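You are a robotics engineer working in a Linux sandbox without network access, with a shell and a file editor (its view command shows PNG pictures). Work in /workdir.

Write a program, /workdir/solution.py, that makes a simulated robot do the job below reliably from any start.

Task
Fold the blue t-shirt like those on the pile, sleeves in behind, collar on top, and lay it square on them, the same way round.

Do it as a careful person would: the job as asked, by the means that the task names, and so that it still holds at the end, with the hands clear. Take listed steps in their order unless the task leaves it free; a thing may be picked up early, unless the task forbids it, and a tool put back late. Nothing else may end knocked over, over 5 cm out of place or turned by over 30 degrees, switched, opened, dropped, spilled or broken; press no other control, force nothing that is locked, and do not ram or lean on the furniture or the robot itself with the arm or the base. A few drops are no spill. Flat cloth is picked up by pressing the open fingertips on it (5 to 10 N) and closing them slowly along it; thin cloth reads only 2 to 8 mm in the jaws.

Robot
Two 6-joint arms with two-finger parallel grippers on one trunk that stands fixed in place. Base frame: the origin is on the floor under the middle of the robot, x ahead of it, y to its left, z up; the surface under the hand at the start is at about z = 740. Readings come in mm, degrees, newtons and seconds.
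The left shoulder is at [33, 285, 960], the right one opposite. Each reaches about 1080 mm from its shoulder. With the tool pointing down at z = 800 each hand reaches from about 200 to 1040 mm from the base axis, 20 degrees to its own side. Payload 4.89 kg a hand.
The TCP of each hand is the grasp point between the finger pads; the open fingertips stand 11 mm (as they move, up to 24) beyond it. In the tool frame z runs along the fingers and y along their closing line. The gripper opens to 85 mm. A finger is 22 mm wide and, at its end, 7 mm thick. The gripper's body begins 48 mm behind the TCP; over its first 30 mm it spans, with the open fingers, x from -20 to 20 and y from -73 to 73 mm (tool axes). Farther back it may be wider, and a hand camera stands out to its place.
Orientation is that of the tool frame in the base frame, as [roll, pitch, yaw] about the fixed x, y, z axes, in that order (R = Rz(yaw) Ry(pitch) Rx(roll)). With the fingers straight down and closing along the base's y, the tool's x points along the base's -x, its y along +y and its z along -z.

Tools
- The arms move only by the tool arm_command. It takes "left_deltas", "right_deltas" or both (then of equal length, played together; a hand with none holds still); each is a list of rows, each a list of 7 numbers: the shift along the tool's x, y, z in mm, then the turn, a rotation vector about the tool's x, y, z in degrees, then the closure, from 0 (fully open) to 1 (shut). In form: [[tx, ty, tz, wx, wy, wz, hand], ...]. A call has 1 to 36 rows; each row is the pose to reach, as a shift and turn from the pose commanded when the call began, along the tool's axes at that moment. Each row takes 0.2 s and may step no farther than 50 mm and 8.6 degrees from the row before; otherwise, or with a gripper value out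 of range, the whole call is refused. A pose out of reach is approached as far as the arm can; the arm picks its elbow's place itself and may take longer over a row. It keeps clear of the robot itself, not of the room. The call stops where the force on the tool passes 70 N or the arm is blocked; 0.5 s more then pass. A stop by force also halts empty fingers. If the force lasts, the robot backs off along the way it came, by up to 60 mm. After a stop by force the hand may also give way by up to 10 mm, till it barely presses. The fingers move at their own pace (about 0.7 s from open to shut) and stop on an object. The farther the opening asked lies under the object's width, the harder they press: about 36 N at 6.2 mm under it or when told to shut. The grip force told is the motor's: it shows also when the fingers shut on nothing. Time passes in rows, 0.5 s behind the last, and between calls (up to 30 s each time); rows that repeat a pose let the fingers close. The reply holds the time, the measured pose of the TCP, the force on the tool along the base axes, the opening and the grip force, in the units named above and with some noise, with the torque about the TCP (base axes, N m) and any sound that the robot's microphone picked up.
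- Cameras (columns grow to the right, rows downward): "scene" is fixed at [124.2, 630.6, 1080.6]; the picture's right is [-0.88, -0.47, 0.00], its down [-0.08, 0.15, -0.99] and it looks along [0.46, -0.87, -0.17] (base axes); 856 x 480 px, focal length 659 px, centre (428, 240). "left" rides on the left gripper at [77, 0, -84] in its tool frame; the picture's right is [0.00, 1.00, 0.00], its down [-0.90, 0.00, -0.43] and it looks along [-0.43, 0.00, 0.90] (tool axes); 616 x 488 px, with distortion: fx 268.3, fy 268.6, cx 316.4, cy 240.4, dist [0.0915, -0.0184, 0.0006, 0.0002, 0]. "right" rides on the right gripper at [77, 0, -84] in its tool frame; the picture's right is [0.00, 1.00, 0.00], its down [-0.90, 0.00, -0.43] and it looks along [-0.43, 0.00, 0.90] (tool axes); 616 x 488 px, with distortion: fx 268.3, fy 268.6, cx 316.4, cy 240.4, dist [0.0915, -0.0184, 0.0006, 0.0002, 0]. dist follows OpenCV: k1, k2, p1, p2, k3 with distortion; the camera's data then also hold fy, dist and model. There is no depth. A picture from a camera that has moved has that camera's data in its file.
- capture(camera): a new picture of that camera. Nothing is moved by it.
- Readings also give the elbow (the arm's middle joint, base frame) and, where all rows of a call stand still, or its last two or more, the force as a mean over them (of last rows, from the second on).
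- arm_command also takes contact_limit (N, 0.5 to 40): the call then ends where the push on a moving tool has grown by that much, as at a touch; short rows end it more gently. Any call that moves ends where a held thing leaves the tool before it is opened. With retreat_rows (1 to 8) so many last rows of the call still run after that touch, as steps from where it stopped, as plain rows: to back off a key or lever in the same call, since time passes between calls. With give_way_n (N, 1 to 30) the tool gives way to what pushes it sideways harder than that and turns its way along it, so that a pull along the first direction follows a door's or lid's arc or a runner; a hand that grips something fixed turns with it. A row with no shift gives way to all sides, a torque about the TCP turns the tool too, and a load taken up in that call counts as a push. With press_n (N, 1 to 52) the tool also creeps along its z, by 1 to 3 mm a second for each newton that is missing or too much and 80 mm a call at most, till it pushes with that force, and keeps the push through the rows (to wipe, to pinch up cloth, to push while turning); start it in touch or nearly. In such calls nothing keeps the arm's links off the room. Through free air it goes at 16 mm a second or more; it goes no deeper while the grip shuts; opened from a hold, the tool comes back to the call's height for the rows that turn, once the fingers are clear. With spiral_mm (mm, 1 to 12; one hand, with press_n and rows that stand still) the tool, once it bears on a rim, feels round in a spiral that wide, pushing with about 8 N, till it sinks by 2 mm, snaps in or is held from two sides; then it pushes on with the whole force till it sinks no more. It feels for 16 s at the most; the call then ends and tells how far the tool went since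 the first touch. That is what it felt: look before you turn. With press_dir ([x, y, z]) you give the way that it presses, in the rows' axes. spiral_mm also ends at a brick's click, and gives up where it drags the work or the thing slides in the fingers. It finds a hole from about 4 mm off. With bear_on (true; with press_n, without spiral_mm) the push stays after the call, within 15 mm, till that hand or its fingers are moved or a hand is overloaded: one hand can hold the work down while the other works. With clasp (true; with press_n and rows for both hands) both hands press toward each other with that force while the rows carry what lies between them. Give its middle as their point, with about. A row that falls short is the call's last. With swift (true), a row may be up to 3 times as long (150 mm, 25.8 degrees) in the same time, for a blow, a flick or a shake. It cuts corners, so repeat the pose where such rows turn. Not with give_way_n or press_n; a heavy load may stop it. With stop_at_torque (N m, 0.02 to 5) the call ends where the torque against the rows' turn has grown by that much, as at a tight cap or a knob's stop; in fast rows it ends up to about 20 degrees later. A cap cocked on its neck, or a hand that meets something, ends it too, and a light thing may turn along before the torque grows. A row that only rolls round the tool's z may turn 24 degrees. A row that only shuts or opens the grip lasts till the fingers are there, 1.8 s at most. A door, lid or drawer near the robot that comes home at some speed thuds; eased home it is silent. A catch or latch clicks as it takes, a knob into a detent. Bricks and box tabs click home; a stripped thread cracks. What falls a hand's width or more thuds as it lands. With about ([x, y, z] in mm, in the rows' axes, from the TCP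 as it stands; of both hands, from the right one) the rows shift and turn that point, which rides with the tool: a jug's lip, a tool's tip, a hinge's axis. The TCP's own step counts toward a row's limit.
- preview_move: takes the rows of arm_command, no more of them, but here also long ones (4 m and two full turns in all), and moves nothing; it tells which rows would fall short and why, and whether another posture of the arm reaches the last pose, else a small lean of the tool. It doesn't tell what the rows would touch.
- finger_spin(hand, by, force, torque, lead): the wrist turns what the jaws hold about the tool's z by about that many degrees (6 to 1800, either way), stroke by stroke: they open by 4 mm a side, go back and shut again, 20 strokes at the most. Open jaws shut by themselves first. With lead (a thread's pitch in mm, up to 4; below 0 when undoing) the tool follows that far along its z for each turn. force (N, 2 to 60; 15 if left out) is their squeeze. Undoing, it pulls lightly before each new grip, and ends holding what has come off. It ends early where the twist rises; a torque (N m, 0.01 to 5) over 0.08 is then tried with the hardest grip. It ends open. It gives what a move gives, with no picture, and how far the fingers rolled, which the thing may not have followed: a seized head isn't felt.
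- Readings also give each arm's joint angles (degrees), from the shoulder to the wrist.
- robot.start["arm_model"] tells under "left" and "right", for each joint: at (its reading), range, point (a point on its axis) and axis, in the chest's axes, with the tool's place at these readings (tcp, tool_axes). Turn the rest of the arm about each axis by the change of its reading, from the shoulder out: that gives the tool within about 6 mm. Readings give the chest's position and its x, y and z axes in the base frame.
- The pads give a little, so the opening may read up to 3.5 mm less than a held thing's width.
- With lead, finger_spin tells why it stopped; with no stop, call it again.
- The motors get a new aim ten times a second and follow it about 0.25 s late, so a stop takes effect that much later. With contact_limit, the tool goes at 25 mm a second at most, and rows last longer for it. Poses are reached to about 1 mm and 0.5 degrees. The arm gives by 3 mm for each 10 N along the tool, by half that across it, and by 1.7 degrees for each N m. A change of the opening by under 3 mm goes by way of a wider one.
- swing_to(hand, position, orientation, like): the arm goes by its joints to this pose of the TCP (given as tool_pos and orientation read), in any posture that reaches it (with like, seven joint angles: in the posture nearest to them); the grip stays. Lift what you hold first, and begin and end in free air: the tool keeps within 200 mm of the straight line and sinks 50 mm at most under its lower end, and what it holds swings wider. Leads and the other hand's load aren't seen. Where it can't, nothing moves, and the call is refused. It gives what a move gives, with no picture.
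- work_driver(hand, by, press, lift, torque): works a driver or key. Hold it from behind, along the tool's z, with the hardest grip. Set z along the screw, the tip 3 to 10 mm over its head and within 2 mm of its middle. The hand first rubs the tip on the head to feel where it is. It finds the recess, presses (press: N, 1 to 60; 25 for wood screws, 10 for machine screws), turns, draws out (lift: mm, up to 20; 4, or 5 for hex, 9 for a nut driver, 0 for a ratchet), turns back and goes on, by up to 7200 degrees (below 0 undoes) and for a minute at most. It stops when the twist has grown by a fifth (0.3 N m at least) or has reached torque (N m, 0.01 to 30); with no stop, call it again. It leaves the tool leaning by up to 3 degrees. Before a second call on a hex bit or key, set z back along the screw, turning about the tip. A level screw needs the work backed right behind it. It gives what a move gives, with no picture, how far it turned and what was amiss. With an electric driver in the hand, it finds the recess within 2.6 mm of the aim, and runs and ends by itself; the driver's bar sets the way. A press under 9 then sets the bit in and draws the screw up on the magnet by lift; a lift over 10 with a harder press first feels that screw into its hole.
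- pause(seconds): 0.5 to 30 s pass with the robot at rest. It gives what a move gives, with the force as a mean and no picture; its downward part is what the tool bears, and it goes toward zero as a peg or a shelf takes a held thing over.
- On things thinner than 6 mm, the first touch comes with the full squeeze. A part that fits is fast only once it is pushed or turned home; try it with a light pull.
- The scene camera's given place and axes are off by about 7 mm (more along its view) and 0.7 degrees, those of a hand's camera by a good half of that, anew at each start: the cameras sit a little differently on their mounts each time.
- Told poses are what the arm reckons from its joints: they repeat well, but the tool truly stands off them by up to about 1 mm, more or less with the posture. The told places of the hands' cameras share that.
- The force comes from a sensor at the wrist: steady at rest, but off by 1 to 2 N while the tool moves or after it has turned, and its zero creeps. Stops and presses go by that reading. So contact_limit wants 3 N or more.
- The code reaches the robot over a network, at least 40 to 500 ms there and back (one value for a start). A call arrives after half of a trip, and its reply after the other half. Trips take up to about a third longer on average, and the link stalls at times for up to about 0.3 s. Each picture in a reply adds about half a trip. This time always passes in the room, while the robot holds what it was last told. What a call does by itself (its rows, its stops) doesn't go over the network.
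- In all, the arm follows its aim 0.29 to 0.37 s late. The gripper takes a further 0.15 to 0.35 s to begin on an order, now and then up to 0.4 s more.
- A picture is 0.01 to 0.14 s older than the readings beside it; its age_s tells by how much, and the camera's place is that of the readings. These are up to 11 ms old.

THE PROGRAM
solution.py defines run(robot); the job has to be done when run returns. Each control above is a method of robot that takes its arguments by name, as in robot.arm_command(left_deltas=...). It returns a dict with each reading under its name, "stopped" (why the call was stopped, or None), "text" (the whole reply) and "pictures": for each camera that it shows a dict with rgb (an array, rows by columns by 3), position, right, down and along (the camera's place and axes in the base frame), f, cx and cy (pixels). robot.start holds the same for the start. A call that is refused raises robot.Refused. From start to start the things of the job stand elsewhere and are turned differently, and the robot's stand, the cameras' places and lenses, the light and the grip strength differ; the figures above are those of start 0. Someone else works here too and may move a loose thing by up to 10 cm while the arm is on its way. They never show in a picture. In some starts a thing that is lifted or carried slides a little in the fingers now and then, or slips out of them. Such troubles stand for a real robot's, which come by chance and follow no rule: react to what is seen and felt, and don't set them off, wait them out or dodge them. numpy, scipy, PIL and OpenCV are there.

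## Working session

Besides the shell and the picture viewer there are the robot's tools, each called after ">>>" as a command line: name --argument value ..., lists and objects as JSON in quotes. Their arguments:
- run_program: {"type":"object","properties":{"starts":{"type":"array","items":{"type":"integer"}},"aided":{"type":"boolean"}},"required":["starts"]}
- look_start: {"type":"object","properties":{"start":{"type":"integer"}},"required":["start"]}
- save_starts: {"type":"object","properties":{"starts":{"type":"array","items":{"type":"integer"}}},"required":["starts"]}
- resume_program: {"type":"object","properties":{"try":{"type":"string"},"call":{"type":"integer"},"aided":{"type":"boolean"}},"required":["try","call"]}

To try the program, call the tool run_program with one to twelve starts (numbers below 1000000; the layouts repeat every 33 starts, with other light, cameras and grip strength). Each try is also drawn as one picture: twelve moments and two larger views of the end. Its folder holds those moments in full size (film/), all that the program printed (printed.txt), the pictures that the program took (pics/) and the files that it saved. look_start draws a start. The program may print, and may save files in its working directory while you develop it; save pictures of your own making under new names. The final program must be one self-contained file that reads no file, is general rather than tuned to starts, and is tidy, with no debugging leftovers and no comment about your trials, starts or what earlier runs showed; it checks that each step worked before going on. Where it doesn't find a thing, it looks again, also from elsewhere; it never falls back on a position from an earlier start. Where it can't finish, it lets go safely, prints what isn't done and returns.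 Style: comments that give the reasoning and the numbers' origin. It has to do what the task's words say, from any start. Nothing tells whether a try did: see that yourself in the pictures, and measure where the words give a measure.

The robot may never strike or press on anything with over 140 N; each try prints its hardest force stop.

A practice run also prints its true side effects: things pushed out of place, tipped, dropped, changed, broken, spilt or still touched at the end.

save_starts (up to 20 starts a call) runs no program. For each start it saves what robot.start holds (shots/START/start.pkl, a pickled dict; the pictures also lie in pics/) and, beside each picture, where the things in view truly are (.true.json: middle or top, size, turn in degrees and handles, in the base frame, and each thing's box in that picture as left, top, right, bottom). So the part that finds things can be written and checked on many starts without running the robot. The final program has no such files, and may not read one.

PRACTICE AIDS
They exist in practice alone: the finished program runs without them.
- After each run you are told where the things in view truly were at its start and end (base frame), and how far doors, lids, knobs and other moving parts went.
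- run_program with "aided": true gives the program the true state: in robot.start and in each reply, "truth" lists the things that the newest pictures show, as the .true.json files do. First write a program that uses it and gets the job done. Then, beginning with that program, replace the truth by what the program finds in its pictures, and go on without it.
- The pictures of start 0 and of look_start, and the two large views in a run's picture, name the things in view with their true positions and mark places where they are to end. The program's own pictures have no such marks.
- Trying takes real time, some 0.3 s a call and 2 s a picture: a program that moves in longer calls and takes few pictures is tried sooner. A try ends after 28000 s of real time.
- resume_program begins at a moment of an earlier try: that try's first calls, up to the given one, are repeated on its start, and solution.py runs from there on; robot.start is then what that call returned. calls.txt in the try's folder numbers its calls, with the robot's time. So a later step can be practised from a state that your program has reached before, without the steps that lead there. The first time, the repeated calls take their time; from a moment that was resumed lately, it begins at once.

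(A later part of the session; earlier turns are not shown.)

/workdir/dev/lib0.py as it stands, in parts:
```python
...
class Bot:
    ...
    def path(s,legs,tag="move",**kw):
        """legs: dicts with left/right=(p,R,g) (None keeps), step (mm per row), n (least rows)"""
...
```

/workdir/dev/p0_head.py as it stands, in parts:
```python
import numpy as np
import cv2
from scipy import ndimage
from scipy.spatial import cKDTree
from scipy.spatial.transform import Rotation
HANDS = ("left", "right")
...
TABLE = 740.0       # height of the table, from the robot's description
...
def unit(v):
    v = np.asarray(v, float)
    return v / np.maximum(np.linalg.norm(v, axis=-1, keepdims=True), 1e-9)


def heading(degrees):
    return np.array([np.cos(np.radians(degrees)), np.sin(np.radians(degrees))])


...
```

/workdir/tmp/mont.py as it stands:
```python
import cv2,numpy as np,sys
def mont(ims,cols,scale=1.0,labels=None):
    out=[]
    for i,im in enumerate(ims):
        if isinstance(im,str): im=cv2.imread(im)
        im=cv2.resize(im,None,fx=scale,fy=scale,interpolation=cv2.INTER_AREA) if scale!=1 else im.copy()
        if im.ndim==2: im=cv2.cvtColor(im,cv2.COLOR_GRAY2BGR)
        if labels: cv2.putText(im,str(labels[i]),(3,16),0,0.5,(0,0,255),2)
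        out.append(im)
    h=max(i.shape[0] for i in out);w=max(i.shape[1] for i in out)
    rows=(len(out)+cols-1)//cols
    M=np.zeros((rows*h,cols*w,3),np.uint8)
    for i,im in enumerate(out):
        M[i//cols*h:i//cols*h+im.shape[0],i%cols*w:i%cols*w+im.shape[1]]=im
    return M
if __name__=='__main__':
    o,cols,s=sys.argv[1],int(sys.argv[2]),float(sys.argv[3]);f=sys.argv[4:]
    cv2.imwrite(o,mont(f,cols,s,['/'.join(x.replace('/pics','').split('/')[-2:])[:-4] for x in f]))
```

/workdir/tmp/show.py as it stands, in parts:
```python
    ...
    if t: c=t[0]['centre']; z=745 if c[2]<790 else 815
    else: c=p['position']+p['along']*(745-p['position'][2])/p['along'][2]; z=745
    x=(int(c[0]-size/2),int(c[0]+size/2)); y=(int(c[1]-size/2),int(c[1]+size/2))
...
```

View /workdir/tmp/a.png

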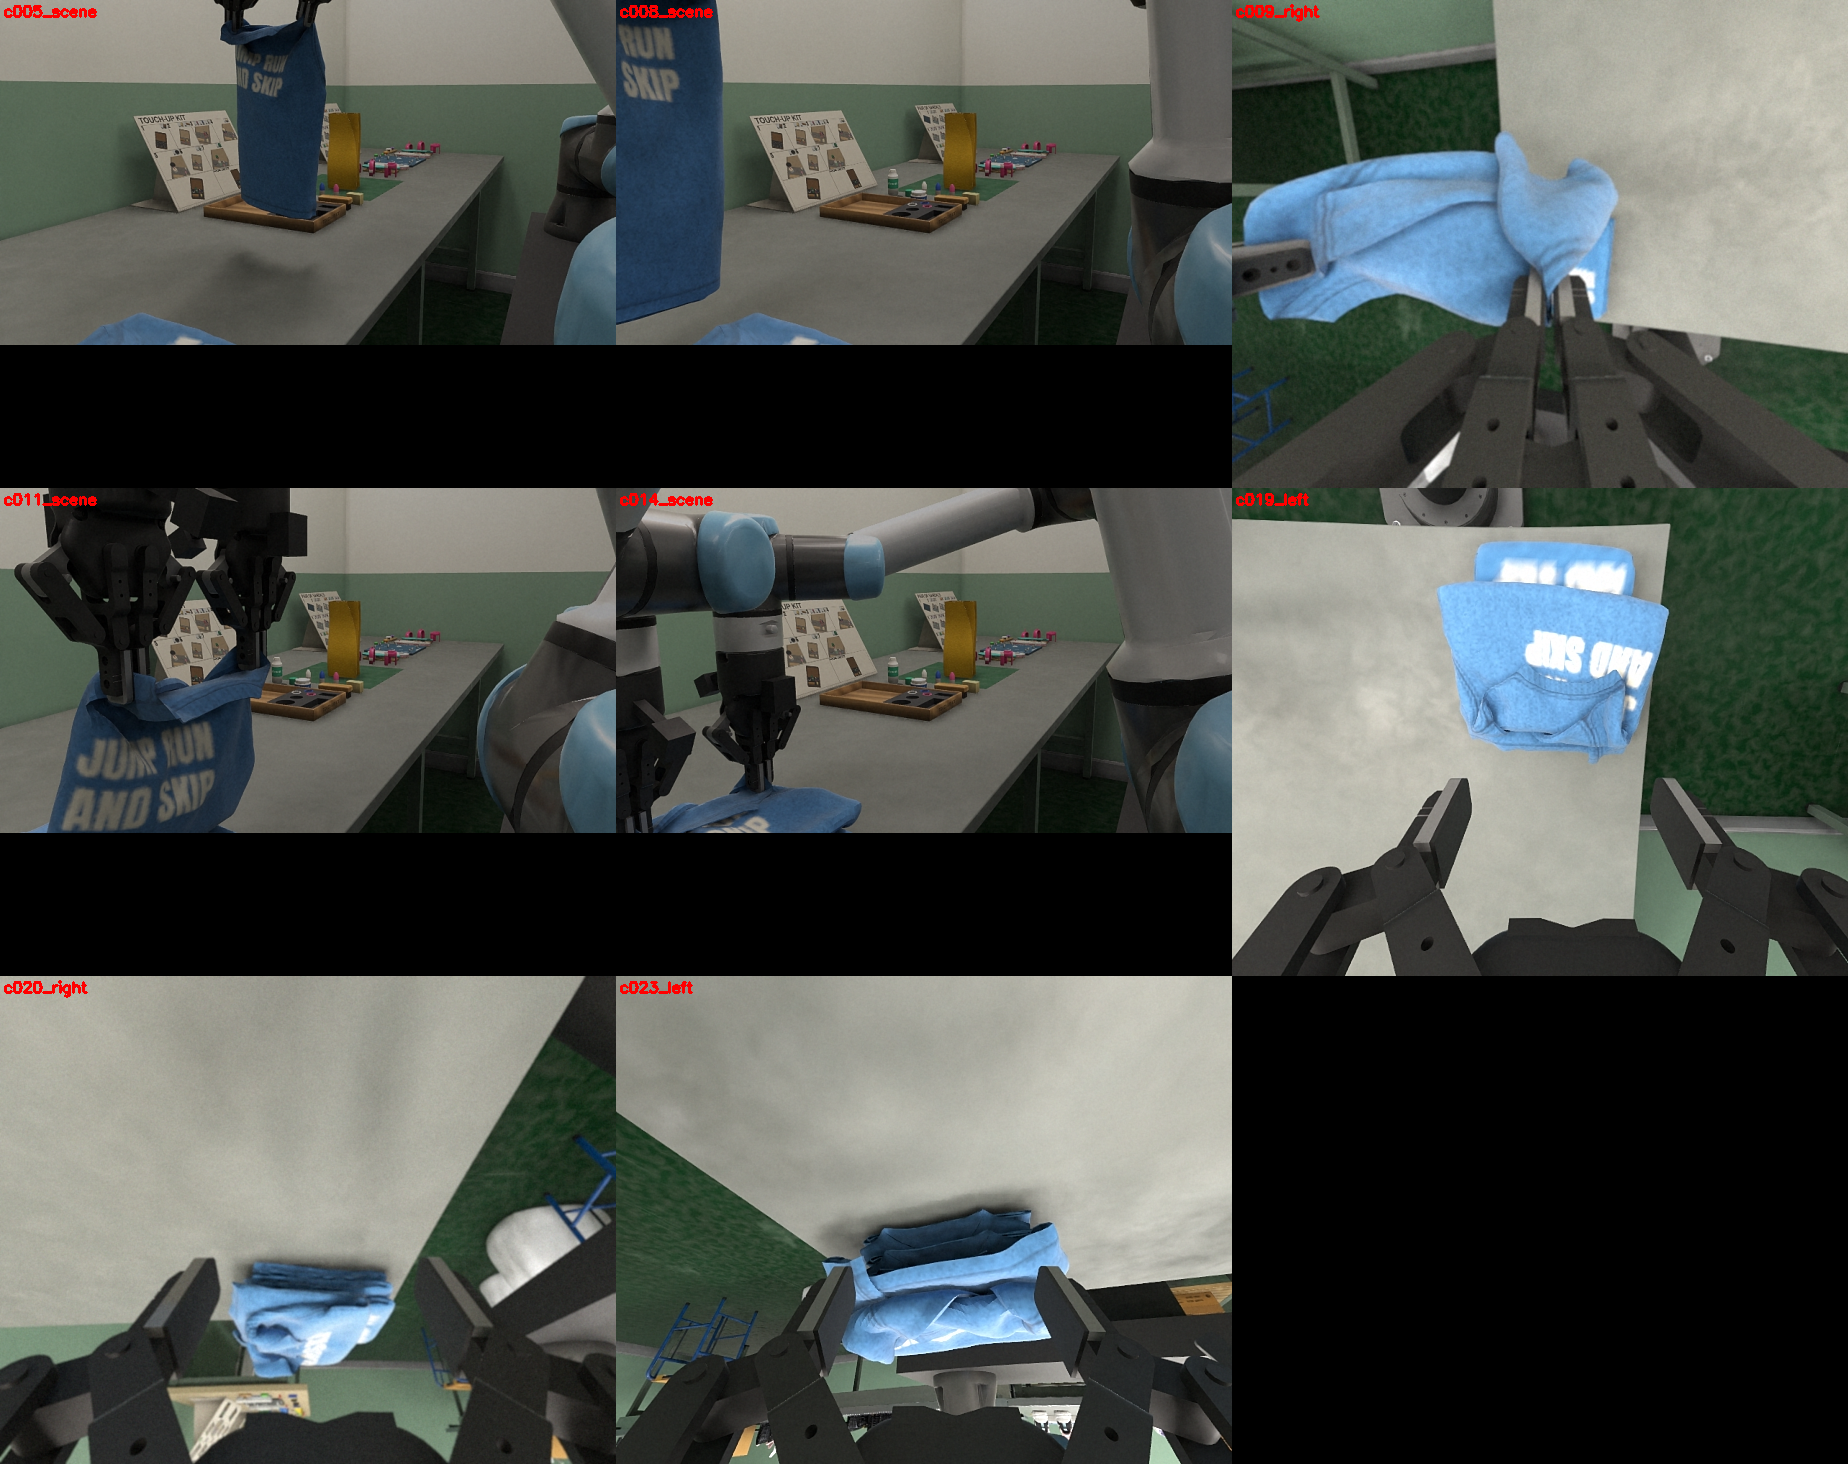

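```bash
cd /workdir/dev
cat > p3_see.py <<'E'
class Patch:
    """A square-pixel map of part of a level plane; rows run along x, columns along y."""

    def __init__(self, centre, half, step):
        self.step, self.origin = step, np.asarray(centre[:2], float) - half
        ticks = np.arange(0, 2 * half, step)
        self.xy = np.stack(np.meshgrid(ticks, ticks, indexing="ij"), -1) + self.origin

    def sample(self, image, xy):
        index = np.clip(np.rint((xy - self.origin) / self.step).astype(int), 0, len(image) - 1)
        return image[index[..., 0], index[..., 1]]

    def outline(self, mask, spacing=4.0):
        """The largest blob's outline, anticlockwise, as evenly spaced points."""
        contours = cv2.findContours(mask.astype("u1"), cv2.RETR_EXTERNAL, cv2.CHAIN_APPROX_NONE)[0]
        points = max(contours, key=cv2.contourArea)[:, 0, ::-1] * self.step + self.origin
        return resample(ndimage.gaussian_filter1d(points, 1.0, axis=0, mode="wrap"), spacing)

    def fill(self, outline):
        mask = np.zeros(self.xy.shape[:2], "u1")
        corners = np.rint((outline - self.origin)[:, ::-1] / self.step).astype("i4")
        return cv2.fillPoly(mask, [corners], 1) > 0


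def area_of(outline):
    after = np.roll(outline, -1, 0)
    return 0.5 * np.sum(outline[:, 0] * after[:, 1] - outline[:, 1] * after[:, 0])


def resample(outline, spacing):
    outline = outline if area_of(outline) > 0 else outline[::-1]
    ring = np.vstack([outline, outline[:1]])
    length = np.r_[0, np.cumsum(np.linalg.norm(np.diff(ring, axis=0), axis=1))]
    ticks = np.linspace(0, length[-1], max(int(length[-1] / spacing), 8), endpoint=False)
    return np.column_stack([np.interp(ticks, length, column) for column in ring.T])


class View:
    """One picture with its camera's place."""

    def __init__(self, picture, camera, correction=np.zeros(6)):
        self.camera, self.rgb = camera, np.asarray(picture["rgb"], "u1")
        self.told = (np.array(picture["position"], float),
                     np.column_stack([picture[k] for k in ("right", "down", "along")]))
        self.position, self.axes = self.corrected(correction)
        self.lens = np.array([[picture["f"], 0, picture["cx"]],
                              [0, picture.get("fy", picture["f"]), picture["cy"]], [0, 0, 1]], float)
        self.distortion = np.array(picture.get("dist", np.zeros(5)), float)
        self.clear = self.unhidden()

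    def corrected(self, correction):
        """Place and axes after a small shift (mm) and turn (degrees) in the camera's own axes."""
        position, axes = self.told
        return position + axes @ correction[:3], axes @ Rotation.from_rotvec(correction[3:], degrees=True).as_matrix()

    def unhidden(self):
        """Pixels that the hand's own fingers leave free: these are dark and rise from the lower edge,
        to no higher than the picture's middle."""
        bright = cv2.GaussianBlur(self.rgb, (0, 0), 1.5).max(2)
        dark = bright < 0.55 * np.percentile(bright, 80)
        dark[:len(dark) // 2 + 10] = False
        dark = cv2.morphologyEx(dark.astype("u1"), cv2.MORPH_CLOSE, np.ones((15, 15), "u1"))
        labels = ndimage.label(dark)[0]
        fingers = np.isin(labels, labels[-1][labels[-1] > 0])
        return cv2.dilate(fingers.astype("u1"), np.ones((19, 19), "u1")) == 0

    def pixels(self, points):
        local = (points - self.position) @ self.axes
        x, y = np.moveaxis(local[..., :2] / np.maximum(local[..., 2:], 1.0), -1, 0)
        k1, k2, p1, p2, k3 = self.distortion
        r2 = np.minimum(x * x + y * y, 3.0)       # the lens model turns back far outside the picture
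        gain = 1 + r2 * (k1 + r2 * (k2 + r2 * k3))
        u = self.lens[0, 0] * (x * gain + 2 * p1 * x * y + p2 * (r2 + 2 * x * x)) + self.lens[0, 2]
        v = self.lens[1, 1] * (y * gain + 2 * p2 * x * y + p1 * (r2 + 2 * y * y)) + self.lens[1, 2]
        return np.where(r2 < 3.0, u, -99).astype("f4"), np.where(r2 < 3.0, v, -99).astype("f4")

    def from_above(self, patch, height):
        """The picture laid onto the plane so high over the table, and where it covers that plane."""
        u, v = self.pixels(np.dstack([patch.xy, np.full(patch.xy.shape[:2], TABLE + height)]))
        seen = cv2.remap(self.clear.astype("f4"), u, v, cv2.INTER_LINEAR) > 0.99
        return cv2.remap(self.rgb, u, v, cv2.INTER_LINEAR), seen

    def colours(self, patch, height):
        """Masks of the patch: seen, blue cloth, bare table, and not blue but bright (print).
        The table is grey, so its colour tells each picture's cast and exposure."""
        image, seen = self.from_above(patch, height)
        log = np.log(cv2.GaussianBlur(image.astype("f4"), (0, 0), 0.8) + 12)
        blue, green, light = log[..., 2] - log[..., 0], log[..., 1] - log[..., ::2].mean(2), log.mean(2)
        grey = seen & (abs(blue) < 0.25) & (abs(green) < 0.1) & (light > np.log(85))
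        if grey.sum() > 200:
            blue, green, light = (c - np.median(c[grey]) for c in (blue, green, light))
        else:
            light = light - np.log(170)
        cloth = seen & (blue > 0.26) & (green < 0.42 * blue)
        table = seen & (abs(blue) < 0.1) & (abs(green) < 0.055) & (light > -0.55) & (light < 0.3)
        return seen, cloth, table, seen & (blue < 0.26) & (light > -0.15)


def landmarks(view, patch):
    """SIFT features of the view from above, which looks alike from any pose, with their rays."""
    image, seen = view.from_above(patch, 20.0)
    grey = cv2.createCLAHE(2.0).apply(image[..., 0])
    mask = cv2.erode(seen.astype("u1"), np.ones((11, 11), "u1"))
    keys, codes = cv2.SIFT_create(900, contrastThreshold=0.025, enable_precise_upscale=True).detectAndCompute(grey, mask)
    xy = np.array([k.pt[::-1] for k in keys]).reshape(-1, 2) * patch.step + patch.origin
    rays = unit(np.column_stack([xy, np.full(len(xy), TABLE + 20.0)]) - view.position) @ view.axes
    return xy, rays, codes


def calibrate(views, centre):
    """The hand cameras sit about 4 mm and 0.4 degrees off their told places, which is 6 mm on the
    table. Find the corrections that make the rays to the same landmark meet."""
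    patch = Patch(centre, 640, 1.6)
    marks = [landmarks(view, patch) for view in views]
    pairs = []
    for a, b in combinations(range(len(views)), 2):
        if min(len(marks[a][0]), len(marks[b][0])) < 2:
            continue
        found = cv2.BFMatcher().knnMatch(marks[a][2], marks[b][2], k=2)
        i, j = np.array([(m.queryIdx, m.trainIdx) for m, n in found if m.distance < 0.75 * n.distance], int).reshape(-1, 2).T
        near = np.linalg.norm(marks[a][0][i] - marks[b][0][j], axis=1) < 90
        pairs.append((a, b, marks[a][1][i[near]], marks[b][1][j[near]]))

    def misses(x):
        places = [view.corrected(x.reshape(2, 6)[HANDS.index(view.camera)]) for view in views]
        gaps = [unit(np.cross(ra @ places[a][1].T, rb @ places[b][1].T)) @ (places[a][0] - places[b][0])
                for a, b, ra, rb in pairs]
        gaps = np.concatenate([[0.0], *gaps])
        # False matches count little (Cauchy, 1 mm); the told places count by their stated errors.
        return np.r_[np.sign(gaps) * np.sqrt(np.log1p(gaps ** 2)), x / np.tile([2.5] * 3 + [0.25] * 3, 2)]

    return dict(zip(HANDS, least_squares(misses, np.zeros(12), max_nfev=40).x.reshape(2, 6)))


E
sed -i 's/^import numpy as np/from itertools import combinations\n\nimport numpy as np/; s/^from scipy.spatial import cKDTree/from scipy.optimize import least_squares\nfrom scipy.spatial import cKDTree/' p0_head.py
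cat > load.py <<'E'
import glob,pickle,sys,time
sys.path[:0]=['/workdir/tmp']
from mont import mont
for _f in sorted(glob.glob('/workdir/dev/p[0-9]_*.py')): exec(compile(open(_f).read(),_f,'exec'))
def cap(run,c): return pickle.load(open(glob.glob(f'/workdir/runs/{run}/c{int(c):03d}_*.pkl')[0],'rb'))
def V(run,c,corr=None):
    p=cap(run,c); return View(p,p['camera'],corr[p['camera']] if corr else np.zeros(6))
def start(s): return pickle.load(open(f'/workdir/shots/{s}/start.pkl','rb'))
np.set_printoptions(precision=2,suppress=True,linewidth=180)
E
cat > ../tmp/t.py <<'E'
exec(open('/workdir/dev/load.py').read())
s=start(0)['pictures']
vs=[View(s[h],h) for h in HANDS]+[V('006_start0',c) for c in (2,3)]
t=time.time();print(calibrate(vs,(600,-100)),time.time()-t)
vs2=[V('006_start0',c) for c in (25,26,29,30)]
print(calibrate(vs2,(600,-100)))
ex=[View(pickle.load(open(f'/workdir/runs/005_start0/{n}.pkl','rb')),h) for n,h in(('h1l','left'),('h1r','right'))]
c=calibrate(vs+vs2+ex,(600,-100));print(c)
P=Patch((600,0),480,1.2); ims=[]
for corr in(None,c):
    a,b=[V('006_start0',k,corr).from_above(P,3)[0] for k in(25,26)]
    ims.append(np.dstack([a[...,0],b[...,0],b[...,0]])[::-1,::-1][150:650])
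P=Patch((499,308),150,.6)
im=V('006_start0',2,c).from_above(P,58)[0][...,::-1].copy(); im2=View(s['left'],'left',c['left']).from_above(P,58)[0][...,::-1].copy()
for i in(im,im2):
    box=np.array([[499,308]+a*114.5*heading(-3)+b*94.5*heading(87) for a,b in((1,1),(1,-1),(-1,-1),(-1,1))])
    cv2.polylines(i,[np.rint((box-P.origin)[:,::-1]/P.step).astype('i4')],True,(0,0,255)); ims.append(i[::-1,::-1])
cv2.imwrite('/workdir/tmp/a.png',mont(ims,2))
E
python3 ../tmp/t.py
```

```text
{'left': array([ 0.04,  0.1 , -1.77, -0.36, -0.03,  0.28]), 'right': array([-0.04,  2.92,  0.64, -0.19,  0.36, -0.  ])} 0.7784695625305176
{'left': array([-2.73, -3.47, -4.54, -0.32,  0.01,  0.15]), 'right': array([ 2.61,  3.48,  4.37, -0.12,  0.38, -0.08])}
{'left': array([-6.25, -2.55, -7.17, -0.19, -0.1 ,  0.42]), 'right': array([-0.85,  3.48,  1.06,  0.03,  0.31,  0.19])}
```

View /workdir/tmp/a.png

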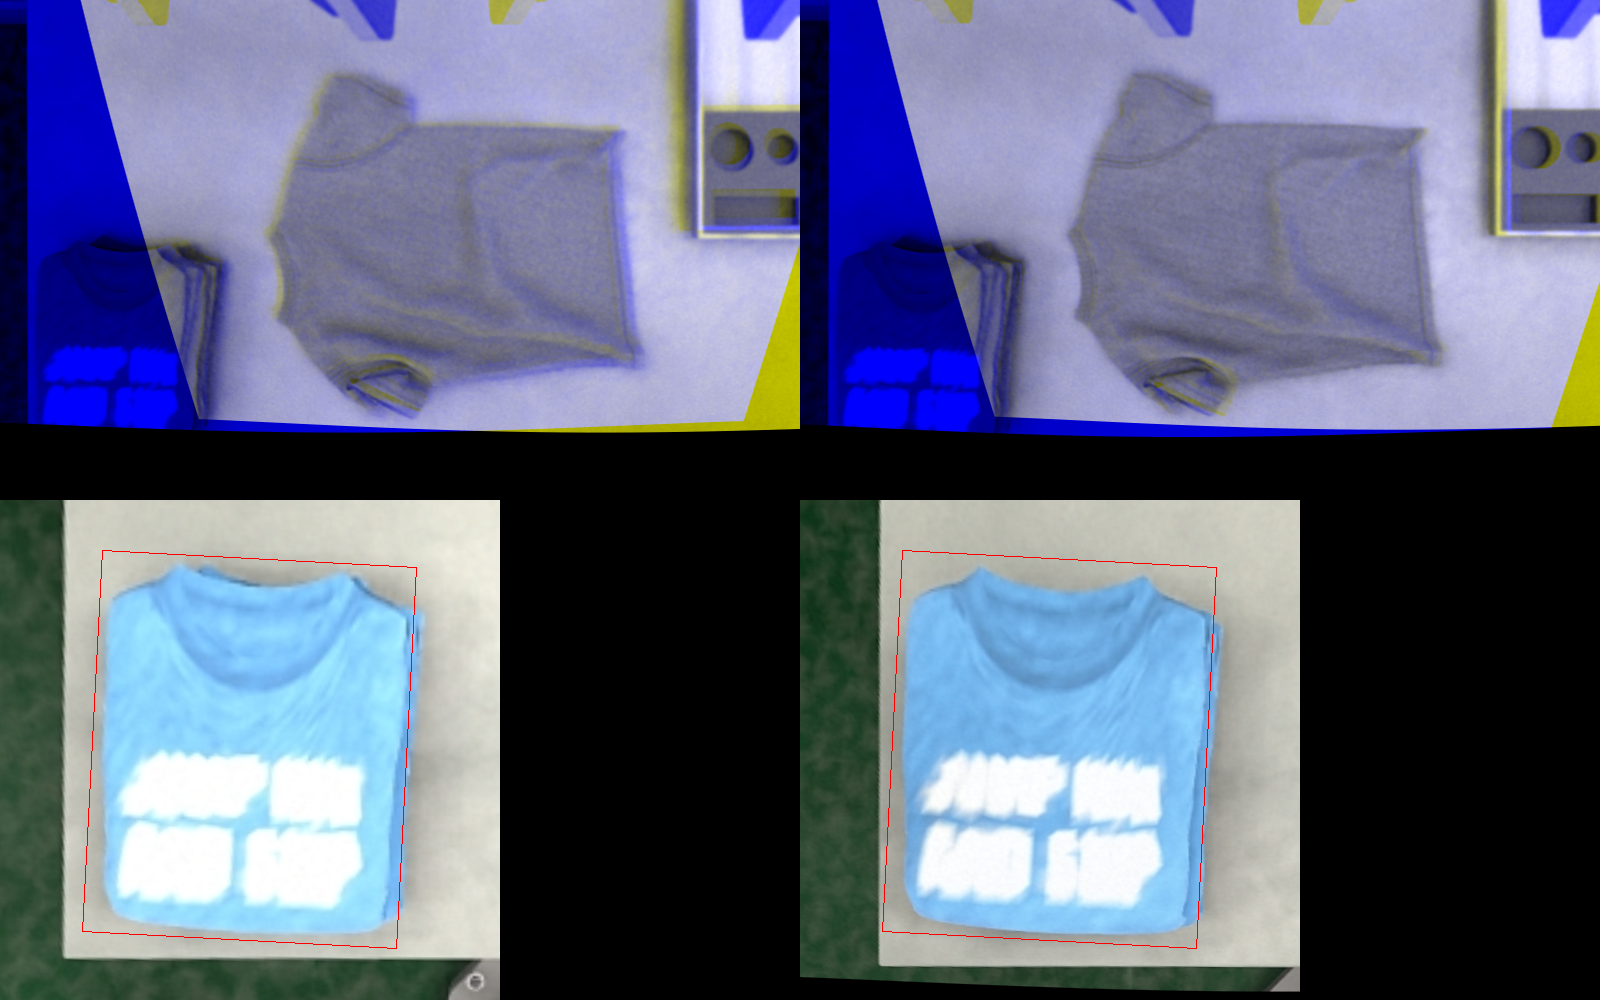

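```bash
cd /workdir; ls; ls dev tmp runs; wc -l dev/*.py
```

```text
dev
pics
runs
shots
solution.py
start0
tmp
dev:
dbg.py
e1.py
e2.py
e3.py
e4.py
e5.py
ecommon.py
fake.py
lib0.py
load.py
p0_head.py
p1_arm.py
p2_move.py
p3_see.py
vis0.py

runs:
002_start2
004_start0
005_start0
005_start18
005_start3
005_start4
005_start6
005_start8
006_start0
006_start1
006_start12
006_start19
006_start3
006_start4
006_start6
006_start8
007_start0
008_start0

tmp:
a.png
b.png
c.png
c002_left.pkl
c003_right.pkl
c005_scene.pkl
c006_right.pkl
c008_scene.pkl
c009_right.pkl
c011_scene.pkl
c012_right.pkl
c013_left.pkl
c014_right.pkl
c014_scene.pkl
c015_right.pkl
c015_scene.pkl
c019_left.pkl
c020_right.pkl
c020_scene.pkl
c022_left.pkl
c023_right.pkl
c025_left.pkl
c026_right.pkl
c027_scene.pkl
c029_left.pkl
c030_right.pkl
caps.py
log.txt
mont.py
show.py
t.py
tab.py
   36 dev/dbg.py
   17 dev/e1.py
   22 dev/e2.py
   59 dev/e3.py
   22 dev/e4.py
   18 dev/e5.py
   24 dev/ecommon.py
   30 dev/fake.py
   52 dev/lib0.py
    9 dev/load.py
   50 dev/p0_head.py
   65 dev/p1_arm.py
  194 dev/p2_move.py
  134 dev/p3_see.py
   19 dev/vis0.py
  751 total
```

```bash
cd /workdir/dev; cat p0_head.py p1_arm.py p2_move.py
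```

```text
from itertools import combinations

import numpy as np
import cv2
from scipy import ndimage
from scipy.optimize import least_squares
from scipy.spatial import cKDTree
from scipy.spatial.transform import Rotation

HANDS = ("left", "right")
UP = np.array([0.0, 0.0, 1.0])
TABLE = 740.0       # height of the table, from the robot's description
TIP = 24.0          # shut fingertips stand this far beyond the TCP
FULL_OPEN = 85.0


def unit(v):
    v = np.asarray(v, float)
    return v / np.maximum(np.linalg.norm(v, axis=-1, keepdims=True), 1e-9)


def heading(degrees):
    return np.array([np.cos(np.radians(degrees)), np.sin(np.radians(degrees))])


def bearing(v):
    return float(np.degrees(np.arctan2(v[1], v[0])))


def wrap(degrees, period=360.0):
    return (degrees + period / 2) % period - period / 2


def at(xy, height):
    """The point so high over the table."""
    return np.array([xy[0], xy[1], TABLE + height])


def tool_frames(yaw, pitch=0.0, roll=0.0):
    """Tool pointing down, its camera side facing away from `yaw`, closing across `yaw`.
    Pitch swings the fingers toward `yaw` and keeps both tips level; roll swings them sideways."""
    angles = np.stack(np.broadcast_arrays(yaw, -np.asarray(pitch), roll), -1).astype(float)
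    return Rotation.from_euler("ZYX", angles, degrees=True).as_matrix() @ np.diag([-1.0, 1.0, -1.0])


def tip_shortfall(opening):
    """Open fingertips end short of shut ones, by 13 mm at full opening: they swing on links."""
    return 13.0 * (max(opening - 10.0, 0.0) / (FULL_OPEN - 10.0)) ** 2


class Arm:
    """Closed-form posture of one arm (elbow up, wrist ahead, as it starts) and balls that cover it."""

    # Balls on the hand, (x, y, z, radius) in tool axes from the TCP: fingers, their links, body,
    # wrist housing, camera.
    HAND = np.array([[0, 14, 2, 16], [0, -14, 2, 16], [0, 32, -42, 25], [0, -32, -42, 25],
                     [0, 0, -90, 42], [0, 0, -140, 42], [0, 0, -190, 42], [0, 0, -235, 45],
                     [0, 0, -270, 45], [80, 0, -92, 27]], float)
    RADII = np.r_[HAND[:, 3], [45] * 5, [48] * 4, [65] * 4]

    def __init__(self, model):
        point = np.array(model["point"], float) + model["chest"]
        axis = np.array(model["axis"], float)
        self.base = point[0]
        self.side = -np.sign(axis[0][2])                       # +1 left, -1 right
        in_plane = lambda v: np.linalg.norm(v - (v @ axis[1]) * axis[1])
        self.upper = in_plane(point[3] - point[1])
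        self.fore = in_plane(point[4] - point[3])
        self.offset = abs((point[5] - point[0]) @ axis[1])
        self.knuckle = abs((point[6] - point[5]) @ axis[5])
        self.hand = abs((np.array(model["tcp"]) + model["chest"] - point[5]) @ axis[6])

    def posture(self, tip, frames):
        """For fingertips at `tip` and each tool frame: reach to spare (mm), last joint (degrees),
        how squarely the wrist is bent (0 = singular) and the balls' centres."""
        x, z = frames[..., 0], frames[..., 2]
        tcp = tip - TIP * z
        wrist = tcp - self.hand * z
        d = wrist - self.base
        radius = np.maximum(np.hypot(d[:, 0], d[:, 1]), self.offset + 1)
        swing = np.arctan2(d[:, 1], d[:, 0]) + self.side * np.arcsin(self.offset / radius)
        ahead = np.stack([np.cos(swing), np.sin(swing), 0 * swing], -1)
        across = np.cross(UP, ahead)
        out = self.side * across
        knuckle = np.cross(z, across)
        bend = np.linalg.norm(knuckle, axis=-1)
        knuckle = unit(knuckle)
        inner = wrist - self.knuckle * knuckle
        end = inner + self.offset * out
        span = np.linalg.norm(end - self.base, axis=-1)
        line = (end - self.base) / span[:, None]
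        along = np.minimum((span ** 2 + self.upper ** 2 - self.fore ** 2) / (2 * span), self.upper)
        elbow = (self.base + along[:, None] * line
                 + np.sqrt(self.upper ** 2 - along ** 2)[:, None] * np.cross(line, across))
        spin = np.degrees(np.arctan2(np.sum(np.cross(knuckle, x) * z, -1), -np.sum(knuckle * x, -1)))
        links = [inner + 30 * knuckle, inner - 25 * knuckle, end - 70 * out, end - 20 * out, end + 20 * out]
        links += [end + k * (elbow - end) for k in (0.2, 0.4, 0.6, 0.8)]
        links += [elbow] + [elbow + k * (self.base - elbow) - self.offset * out for k in (0, 0.25, 0.5)]
        balls = np.concatenate([tcp[:, None] + self.HAND[:, :3] @ frames.transpose(0, 2, 1),
                                np.stack(links, 1)], 1)
        spare = np.minimum(self.upper + self.fore - span, np.minimum(span - 150, radius - self.offset - 60))
        return spare, self.side * spin, bend, balls


def gaps_between(balls_a, balls_b):
    """Least clearance between two arms for every pair of their postures."""
    a, b = balls_a.astype("f4"), balls_b.astype("f4")
    centre = a[:, 0].mean(0)
    a, b = (a - centre).reshape(-1, 3), (b - centre).reshape(-1, 3)
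    d = np.sqrt(np.maximum((a * a).sum(1)[:, None] + (b * b).sum(1) - 2 * a @ b.T, 0))
    radii = Arm.RADII.astype("f4")
    d = (d.reshape(len(balls_a), len(radii), -1) - radii[:, None]).min(1)
    return (d.reshape(len(balls_a), len(balls_b), -1) - radii).min(2)


class Stop:
    """A waypoint: for each hand the fingertips' place and the yaw across which the jaws close.
    `kind` limits how the planner may lean the hands; `speed` (mm/s) is for the way there."""

    # (pitch, roll) choices and the cost of leaning by 30 degrees. A pinch needs both fingertips
    # on the table, so it allows no roll; hanging cloth hardly cares how the hand leans.
    LEANS = {"pinch": (np.array([(p, 0) for p in range(-48, 49, 8)], float), 2.0),
             "low": (np.array([(p, r) for p in range(-60, 61, 12) for r in range(-36, 37, 12)], float), 0.6),
             "free": (np.array([(p, r) for p in range(-75, 76, 15) for r in range(-75, 76, 15)
                                if np.hypot(p, r) < 80], float), 0.15)}

    def __init__(self, hands, kind="free", speed=230.0, name=None):
        self.hands, self.kind, self.speed, self.name = hands, kind, speed, name


def leaned(yaw, lean):
    """Tool frame for a yaw and a lean: the horizontal vector (degrees) that the fingers swing along."""
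    lean = np.asarray(lean, float)
    tilt = np.stack([lean[..., 1], -lean[..., 0], 0 * lean[..., 0]], -1)
    return Rotation.from_rotvec(tilt, degrees=True).as_matrix() @ tool_frames(yaw)


class Body:
    """Plans and plays the moves of both arms. A hand's pose is [x, y, z, yaw, lean x, lean y]."""

    IMPOSSIBLE = 1000.0

    def __init__(self, robot):
        self.robot = robot
        self.now = robot.start
        chest = np.array(robot.start["chest position"], float)
        self.arms = {h: Arm(dict(robot.start["arm_model"][h], chest=chest)) for h in HANDS}
        self.opening = {h: FULL_OPEN for h in HANDS}
        self.ground = lambda xy: np.full(xy.shape[:-1], TABLE)

    def frame(self, hand):
        return Rotation.from_euler("xyz", self.now[hand + "_orientation"], degrees=True).as_matrix()

    def tip(self, hand):
        return np.array(self.now[hand + "_tool_pos"]) + TIP * self.frame(hand)[:, 2]

    def unwound(self, hand, tip, yaw):
        """The same yaw, counted so that going straight to it never passes the last joint's stop."""
        arm = self.arms[hand]
        ahead = bearing(tip - arm.base) + 12 * arm.side
        return ahead + wrap(yaw - ahead)

    def pose(self, hand):
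        frame, tip = self.frame(hand), self.tip(hand)
        lean = unit(frame[:2, 2]) * np.degrees(np.arccos(np.clip(-frame[2, 2], -1, 1)))
        upright = leaned(0, lean).T @ frame
        yaw = np.degrees(np.arctan2(upright[0, 1], upright[0, 0]))
        joints = self.now[hand + "_joint angles"]
        rough = self.arms[hand].side * (joints[-1] - joints[0])
        return np.r_[tip, rough + wrap(yaw - rough), lean]

    def choices(self, hand, tip, yaw, leans, weight):
        """Cost and covering balls for each lean of one hand at one place."""
        arm = self.arms[hand]
        spare, spin, bend, balls = arm.posture(tip, leaned(yaw, leans))
        rough = arm.side * (yaw - bearing(tip - arm.base)) - 12
        spin = rough + wrap(spin - rough)
        upper = balls[:, 2:19]
        room = (upper[..., 2] - Arm.RADII[2:19] - self.ground(upper[..., :2])).min(1)
        post = (np.hypot(balls[..., 0] - arm.base[0], balls[..., 1]) - Arm.RADII - 50).min(1)
        lack = np.maximum.reduce([6 - spare, abs(spin) - 168, 100 * (0.3 - bend), 3 - room, -post])
        cost = (weight * (leans ** 2).sum(1) / 900 + (np.maximum(35 - spare, 0) / 20) ** 2
                + (np.maximum(20 - room, 0) / 15) ** 2 + np.where(lack > 0, self.IMPOSSIBLE + 20 * lack, 0))
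        keep = np.argsort(cost)[:30]
        return cost[keep], leans[keep], balls[keep]

    def plan(self, stops, from_here=True):
        """Choose for each hand which way round its jaws stand, and its lean at every waypoint, so
        that all is in reach and clear (dynamic programming). Gives (cost, [(stop, poses)])."""
        hands = list(stops[0].hands)
        start = {h: self.pose(h) for h in hands}
        points = {h: [start[h][:3]] * from_here + [s.hands[h][0] for s in stops] for h in hands}
        stops = [Stop(None, "start")] * from_here + list(stops)
        marks, steps = [0.0], [stops[0]]
        for i in range(1, len(stops)):
            parts = int(max(np.linalg.norm(points[h][i] - points[h][i - 1]) for h in hands) // 140) + 1
            marks += [i - 1 + k / parts for k in range(1, parts + 1)]
            steps += [Stop(None, "free", stops[i].speed)] * (parts - 1) + [stops[i]]
        options = {h: [] for h in hands}
        for h in hands:
            for flip in (0, 180):
                tip, first = stops[int(from_here)].hands[h]
                shift = self.unwound(h, tip, first + flip) - first
                yaws = [start[h][3]] * from_here + [s.hands[h][1] + shift for s in stops[int(from_here):]]
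                track = np.column_stack([np.interp(marks, range(len(stops)), column)
                                         for column in np.column_stack([points[h], yaws]).T])
                table = []
                for step, place in zip(steps, track):
                    leans = (start[h][None, 4:], 0.0) if step.kind == "start" else Stop.LEANS[step.kind]
                    table.append(self.choices(h, place[:3], place[3], *leans))
                options[h].append((track, table))
        pairs = [[o] for o in options[hands[0]]]
        if len(hands) == 2:
            pairs = [p + [o] for p in pairs for o in options[hands[1]]]
        best = (np.inf, None)
        bound = lambda pair: sum(c[0][0] for _, table in pair for c in table[int(from_here):])
        for pair in sorted(pairs, key=bound):
            if bound(pair) >= best[0]:
                break
            cost, leans = self.cheapest_leans(steps, [table for _, table in pair])
            cost += sum(np.abs(np.diff(track[:, 3])).sum() for track, _ in pair) / 300
            if cost < best[0]:
                best = (cost, [(step, {h: np.r_[pair[k][0][i], leans[i][k]] for k, h in enumerate(hands)})
                               for i, step in enumerate(steps) if step.kind != "start"])
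        return best

    def cheapest_leans(self, steps, tables):
        total, back, previous = 0.0, [], None
        for i, step in enumerate(steps):
            first = tables[0][i]
            second = tables[1][i] if len(tables) == 2 else (np.zeros(1), np.zeros((1, 2)), None)
            cost = first[0][:, None] + second[0]
            if second[2] is not None:
                gap = gaps_between(first[2], second[2])
                cost = cost + (np.maximum(35 - gap, 0) / 20) ** 2 + self.IMPOSSIBLE * (gap < 4)
            if step.kind == "start":
                cost = 0 * cost
            if previous is not None:
                change = [((old[:, None] - new[1]) ** 2).sum(2) / 1200 for old, new in zip(previous, (first, second))]
                half = total[:, None, :] + change[0][:, :, None]
                whole = half.min(0)[:, :, None] + change[1]
                back.append((half.argmin(0), whole.argmin(1)))
                total = whole.min(1)
            total = total + cost
            previous = (first[1], second[1])
        picks = [np.unravel_index(total.argmin(), total.shape)]
        for from_first, from_second in back[::-1]:
            b = from_second[picks[0]]
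            picks.insert(0, (from_first[picks[0][0], b], b))
        return total.min(), [[table[i][1][pick[k]] for k, table in enumerate(tables)] for i, pick in enumerate(picks)]

    def command(self, tracks, **options):
        """One call: for each hand a list of poses, at the opening last set for it."""
        rows = {}
        for hand, poses in tracks.items():
            origin, axes = np.array(self.now[hand + "_tool_pos"]), self.frame(hand)
            rows[hand + "_deltas"] = []
            for pose in poses:
                frame = leaned(pose[3], pose[4:])
                shift = axes.T @ (pose[:3] - TIP * frame[:, 2] - origin)
                turn = Rotation.from_matrix(axes.T @ frame).as_rotvec(degrees=True)
                rows[hand + "_deltas"].append([*map(float, shift), *map(float, turn), self.closure(hand)])
        self.now = self.robot.arm_command(**rows, **options)

    def closure(self, hand):
        return float(np.clip(1 - self.opening[hand] / FULL_OPEN, 0, 1))

    def play(self, route, until=None, **options):
        """Follow a planned route up to the waypoint of that name, and take that part off it."""
        part = []
        while route and not (part and until and part[-1][0].name == until):
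            part.append(route.pop(0))
        hands = list(part[0][1])
        knots = {h: np.array([self.pose(h)] + [poses[h] for _, poses in part]) for h in hands}
        # Rows last 0.2 s and may step 50 mm and 8.6 degrees.
        spans = np.full(len(part), 0.05)
        for h in hands:
            d = np.diff(knots[h], axis=0)
            spans = np.maximum.reduce([spans, np.linalg.norm(d[:, :3], axis=1) / [0.2 * s.speed for s, _ in part],
                                       (abs(d[:, 3]) + np.linalg.norm(d[:, 4:], axis=1)) / 8.3])
        clock = np.r_[0, np.cumsum(spans)]
        # Shorter first and last rows keep hanging cloth from swinging.
        count = int(np.ceil(clock[-1] + 1.0))
        pace = np.ones(count)
        pace[[0, -1]] = 0.5
        times = np.cumsum(pace) * clock[-1] / pace.sum()
        tracks = {h: np.column_stack([np.interp(times, clock, column) for column in knots[h].T]) for h in hands}
        begin = 0
        while begin < count:
            end = min(begin + 36, count)
            for h in hands:       # a rotation vector cannot tell half a turn or more
                far = np.flatnonzero(np.abs(tracks[h][begin:end, 3:] - tracks[h][begin, 3:]).sum(1) > 165)
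                end = begin + far[0] if len(far) else end
            self.command({h: tracks[h][begin:end] for h in hands}, **options)
            if self.now["stopped"] or max(np.linalg.norm(self.tip(h) - tracks[h][end - 1, :3]) for h in hands) > 15:
                return False
            begin = end
        return True

    def grip(self, openings, rows=1, **options):
        """Move only the fingers, in so many equal steps."""
        deltas = {}
        for hand, opening in openings.items():
            before = self.closure(hand)
            self.opening[hand] = opening
            deltas[hand + "_deltas"] = [[0.0] * 6 + [float(c)] for c in np.linspace(before, self.closure(hand), rows + 1)[1:]]
        self.now = self.robot.arm_command(**deltas, **options)
```

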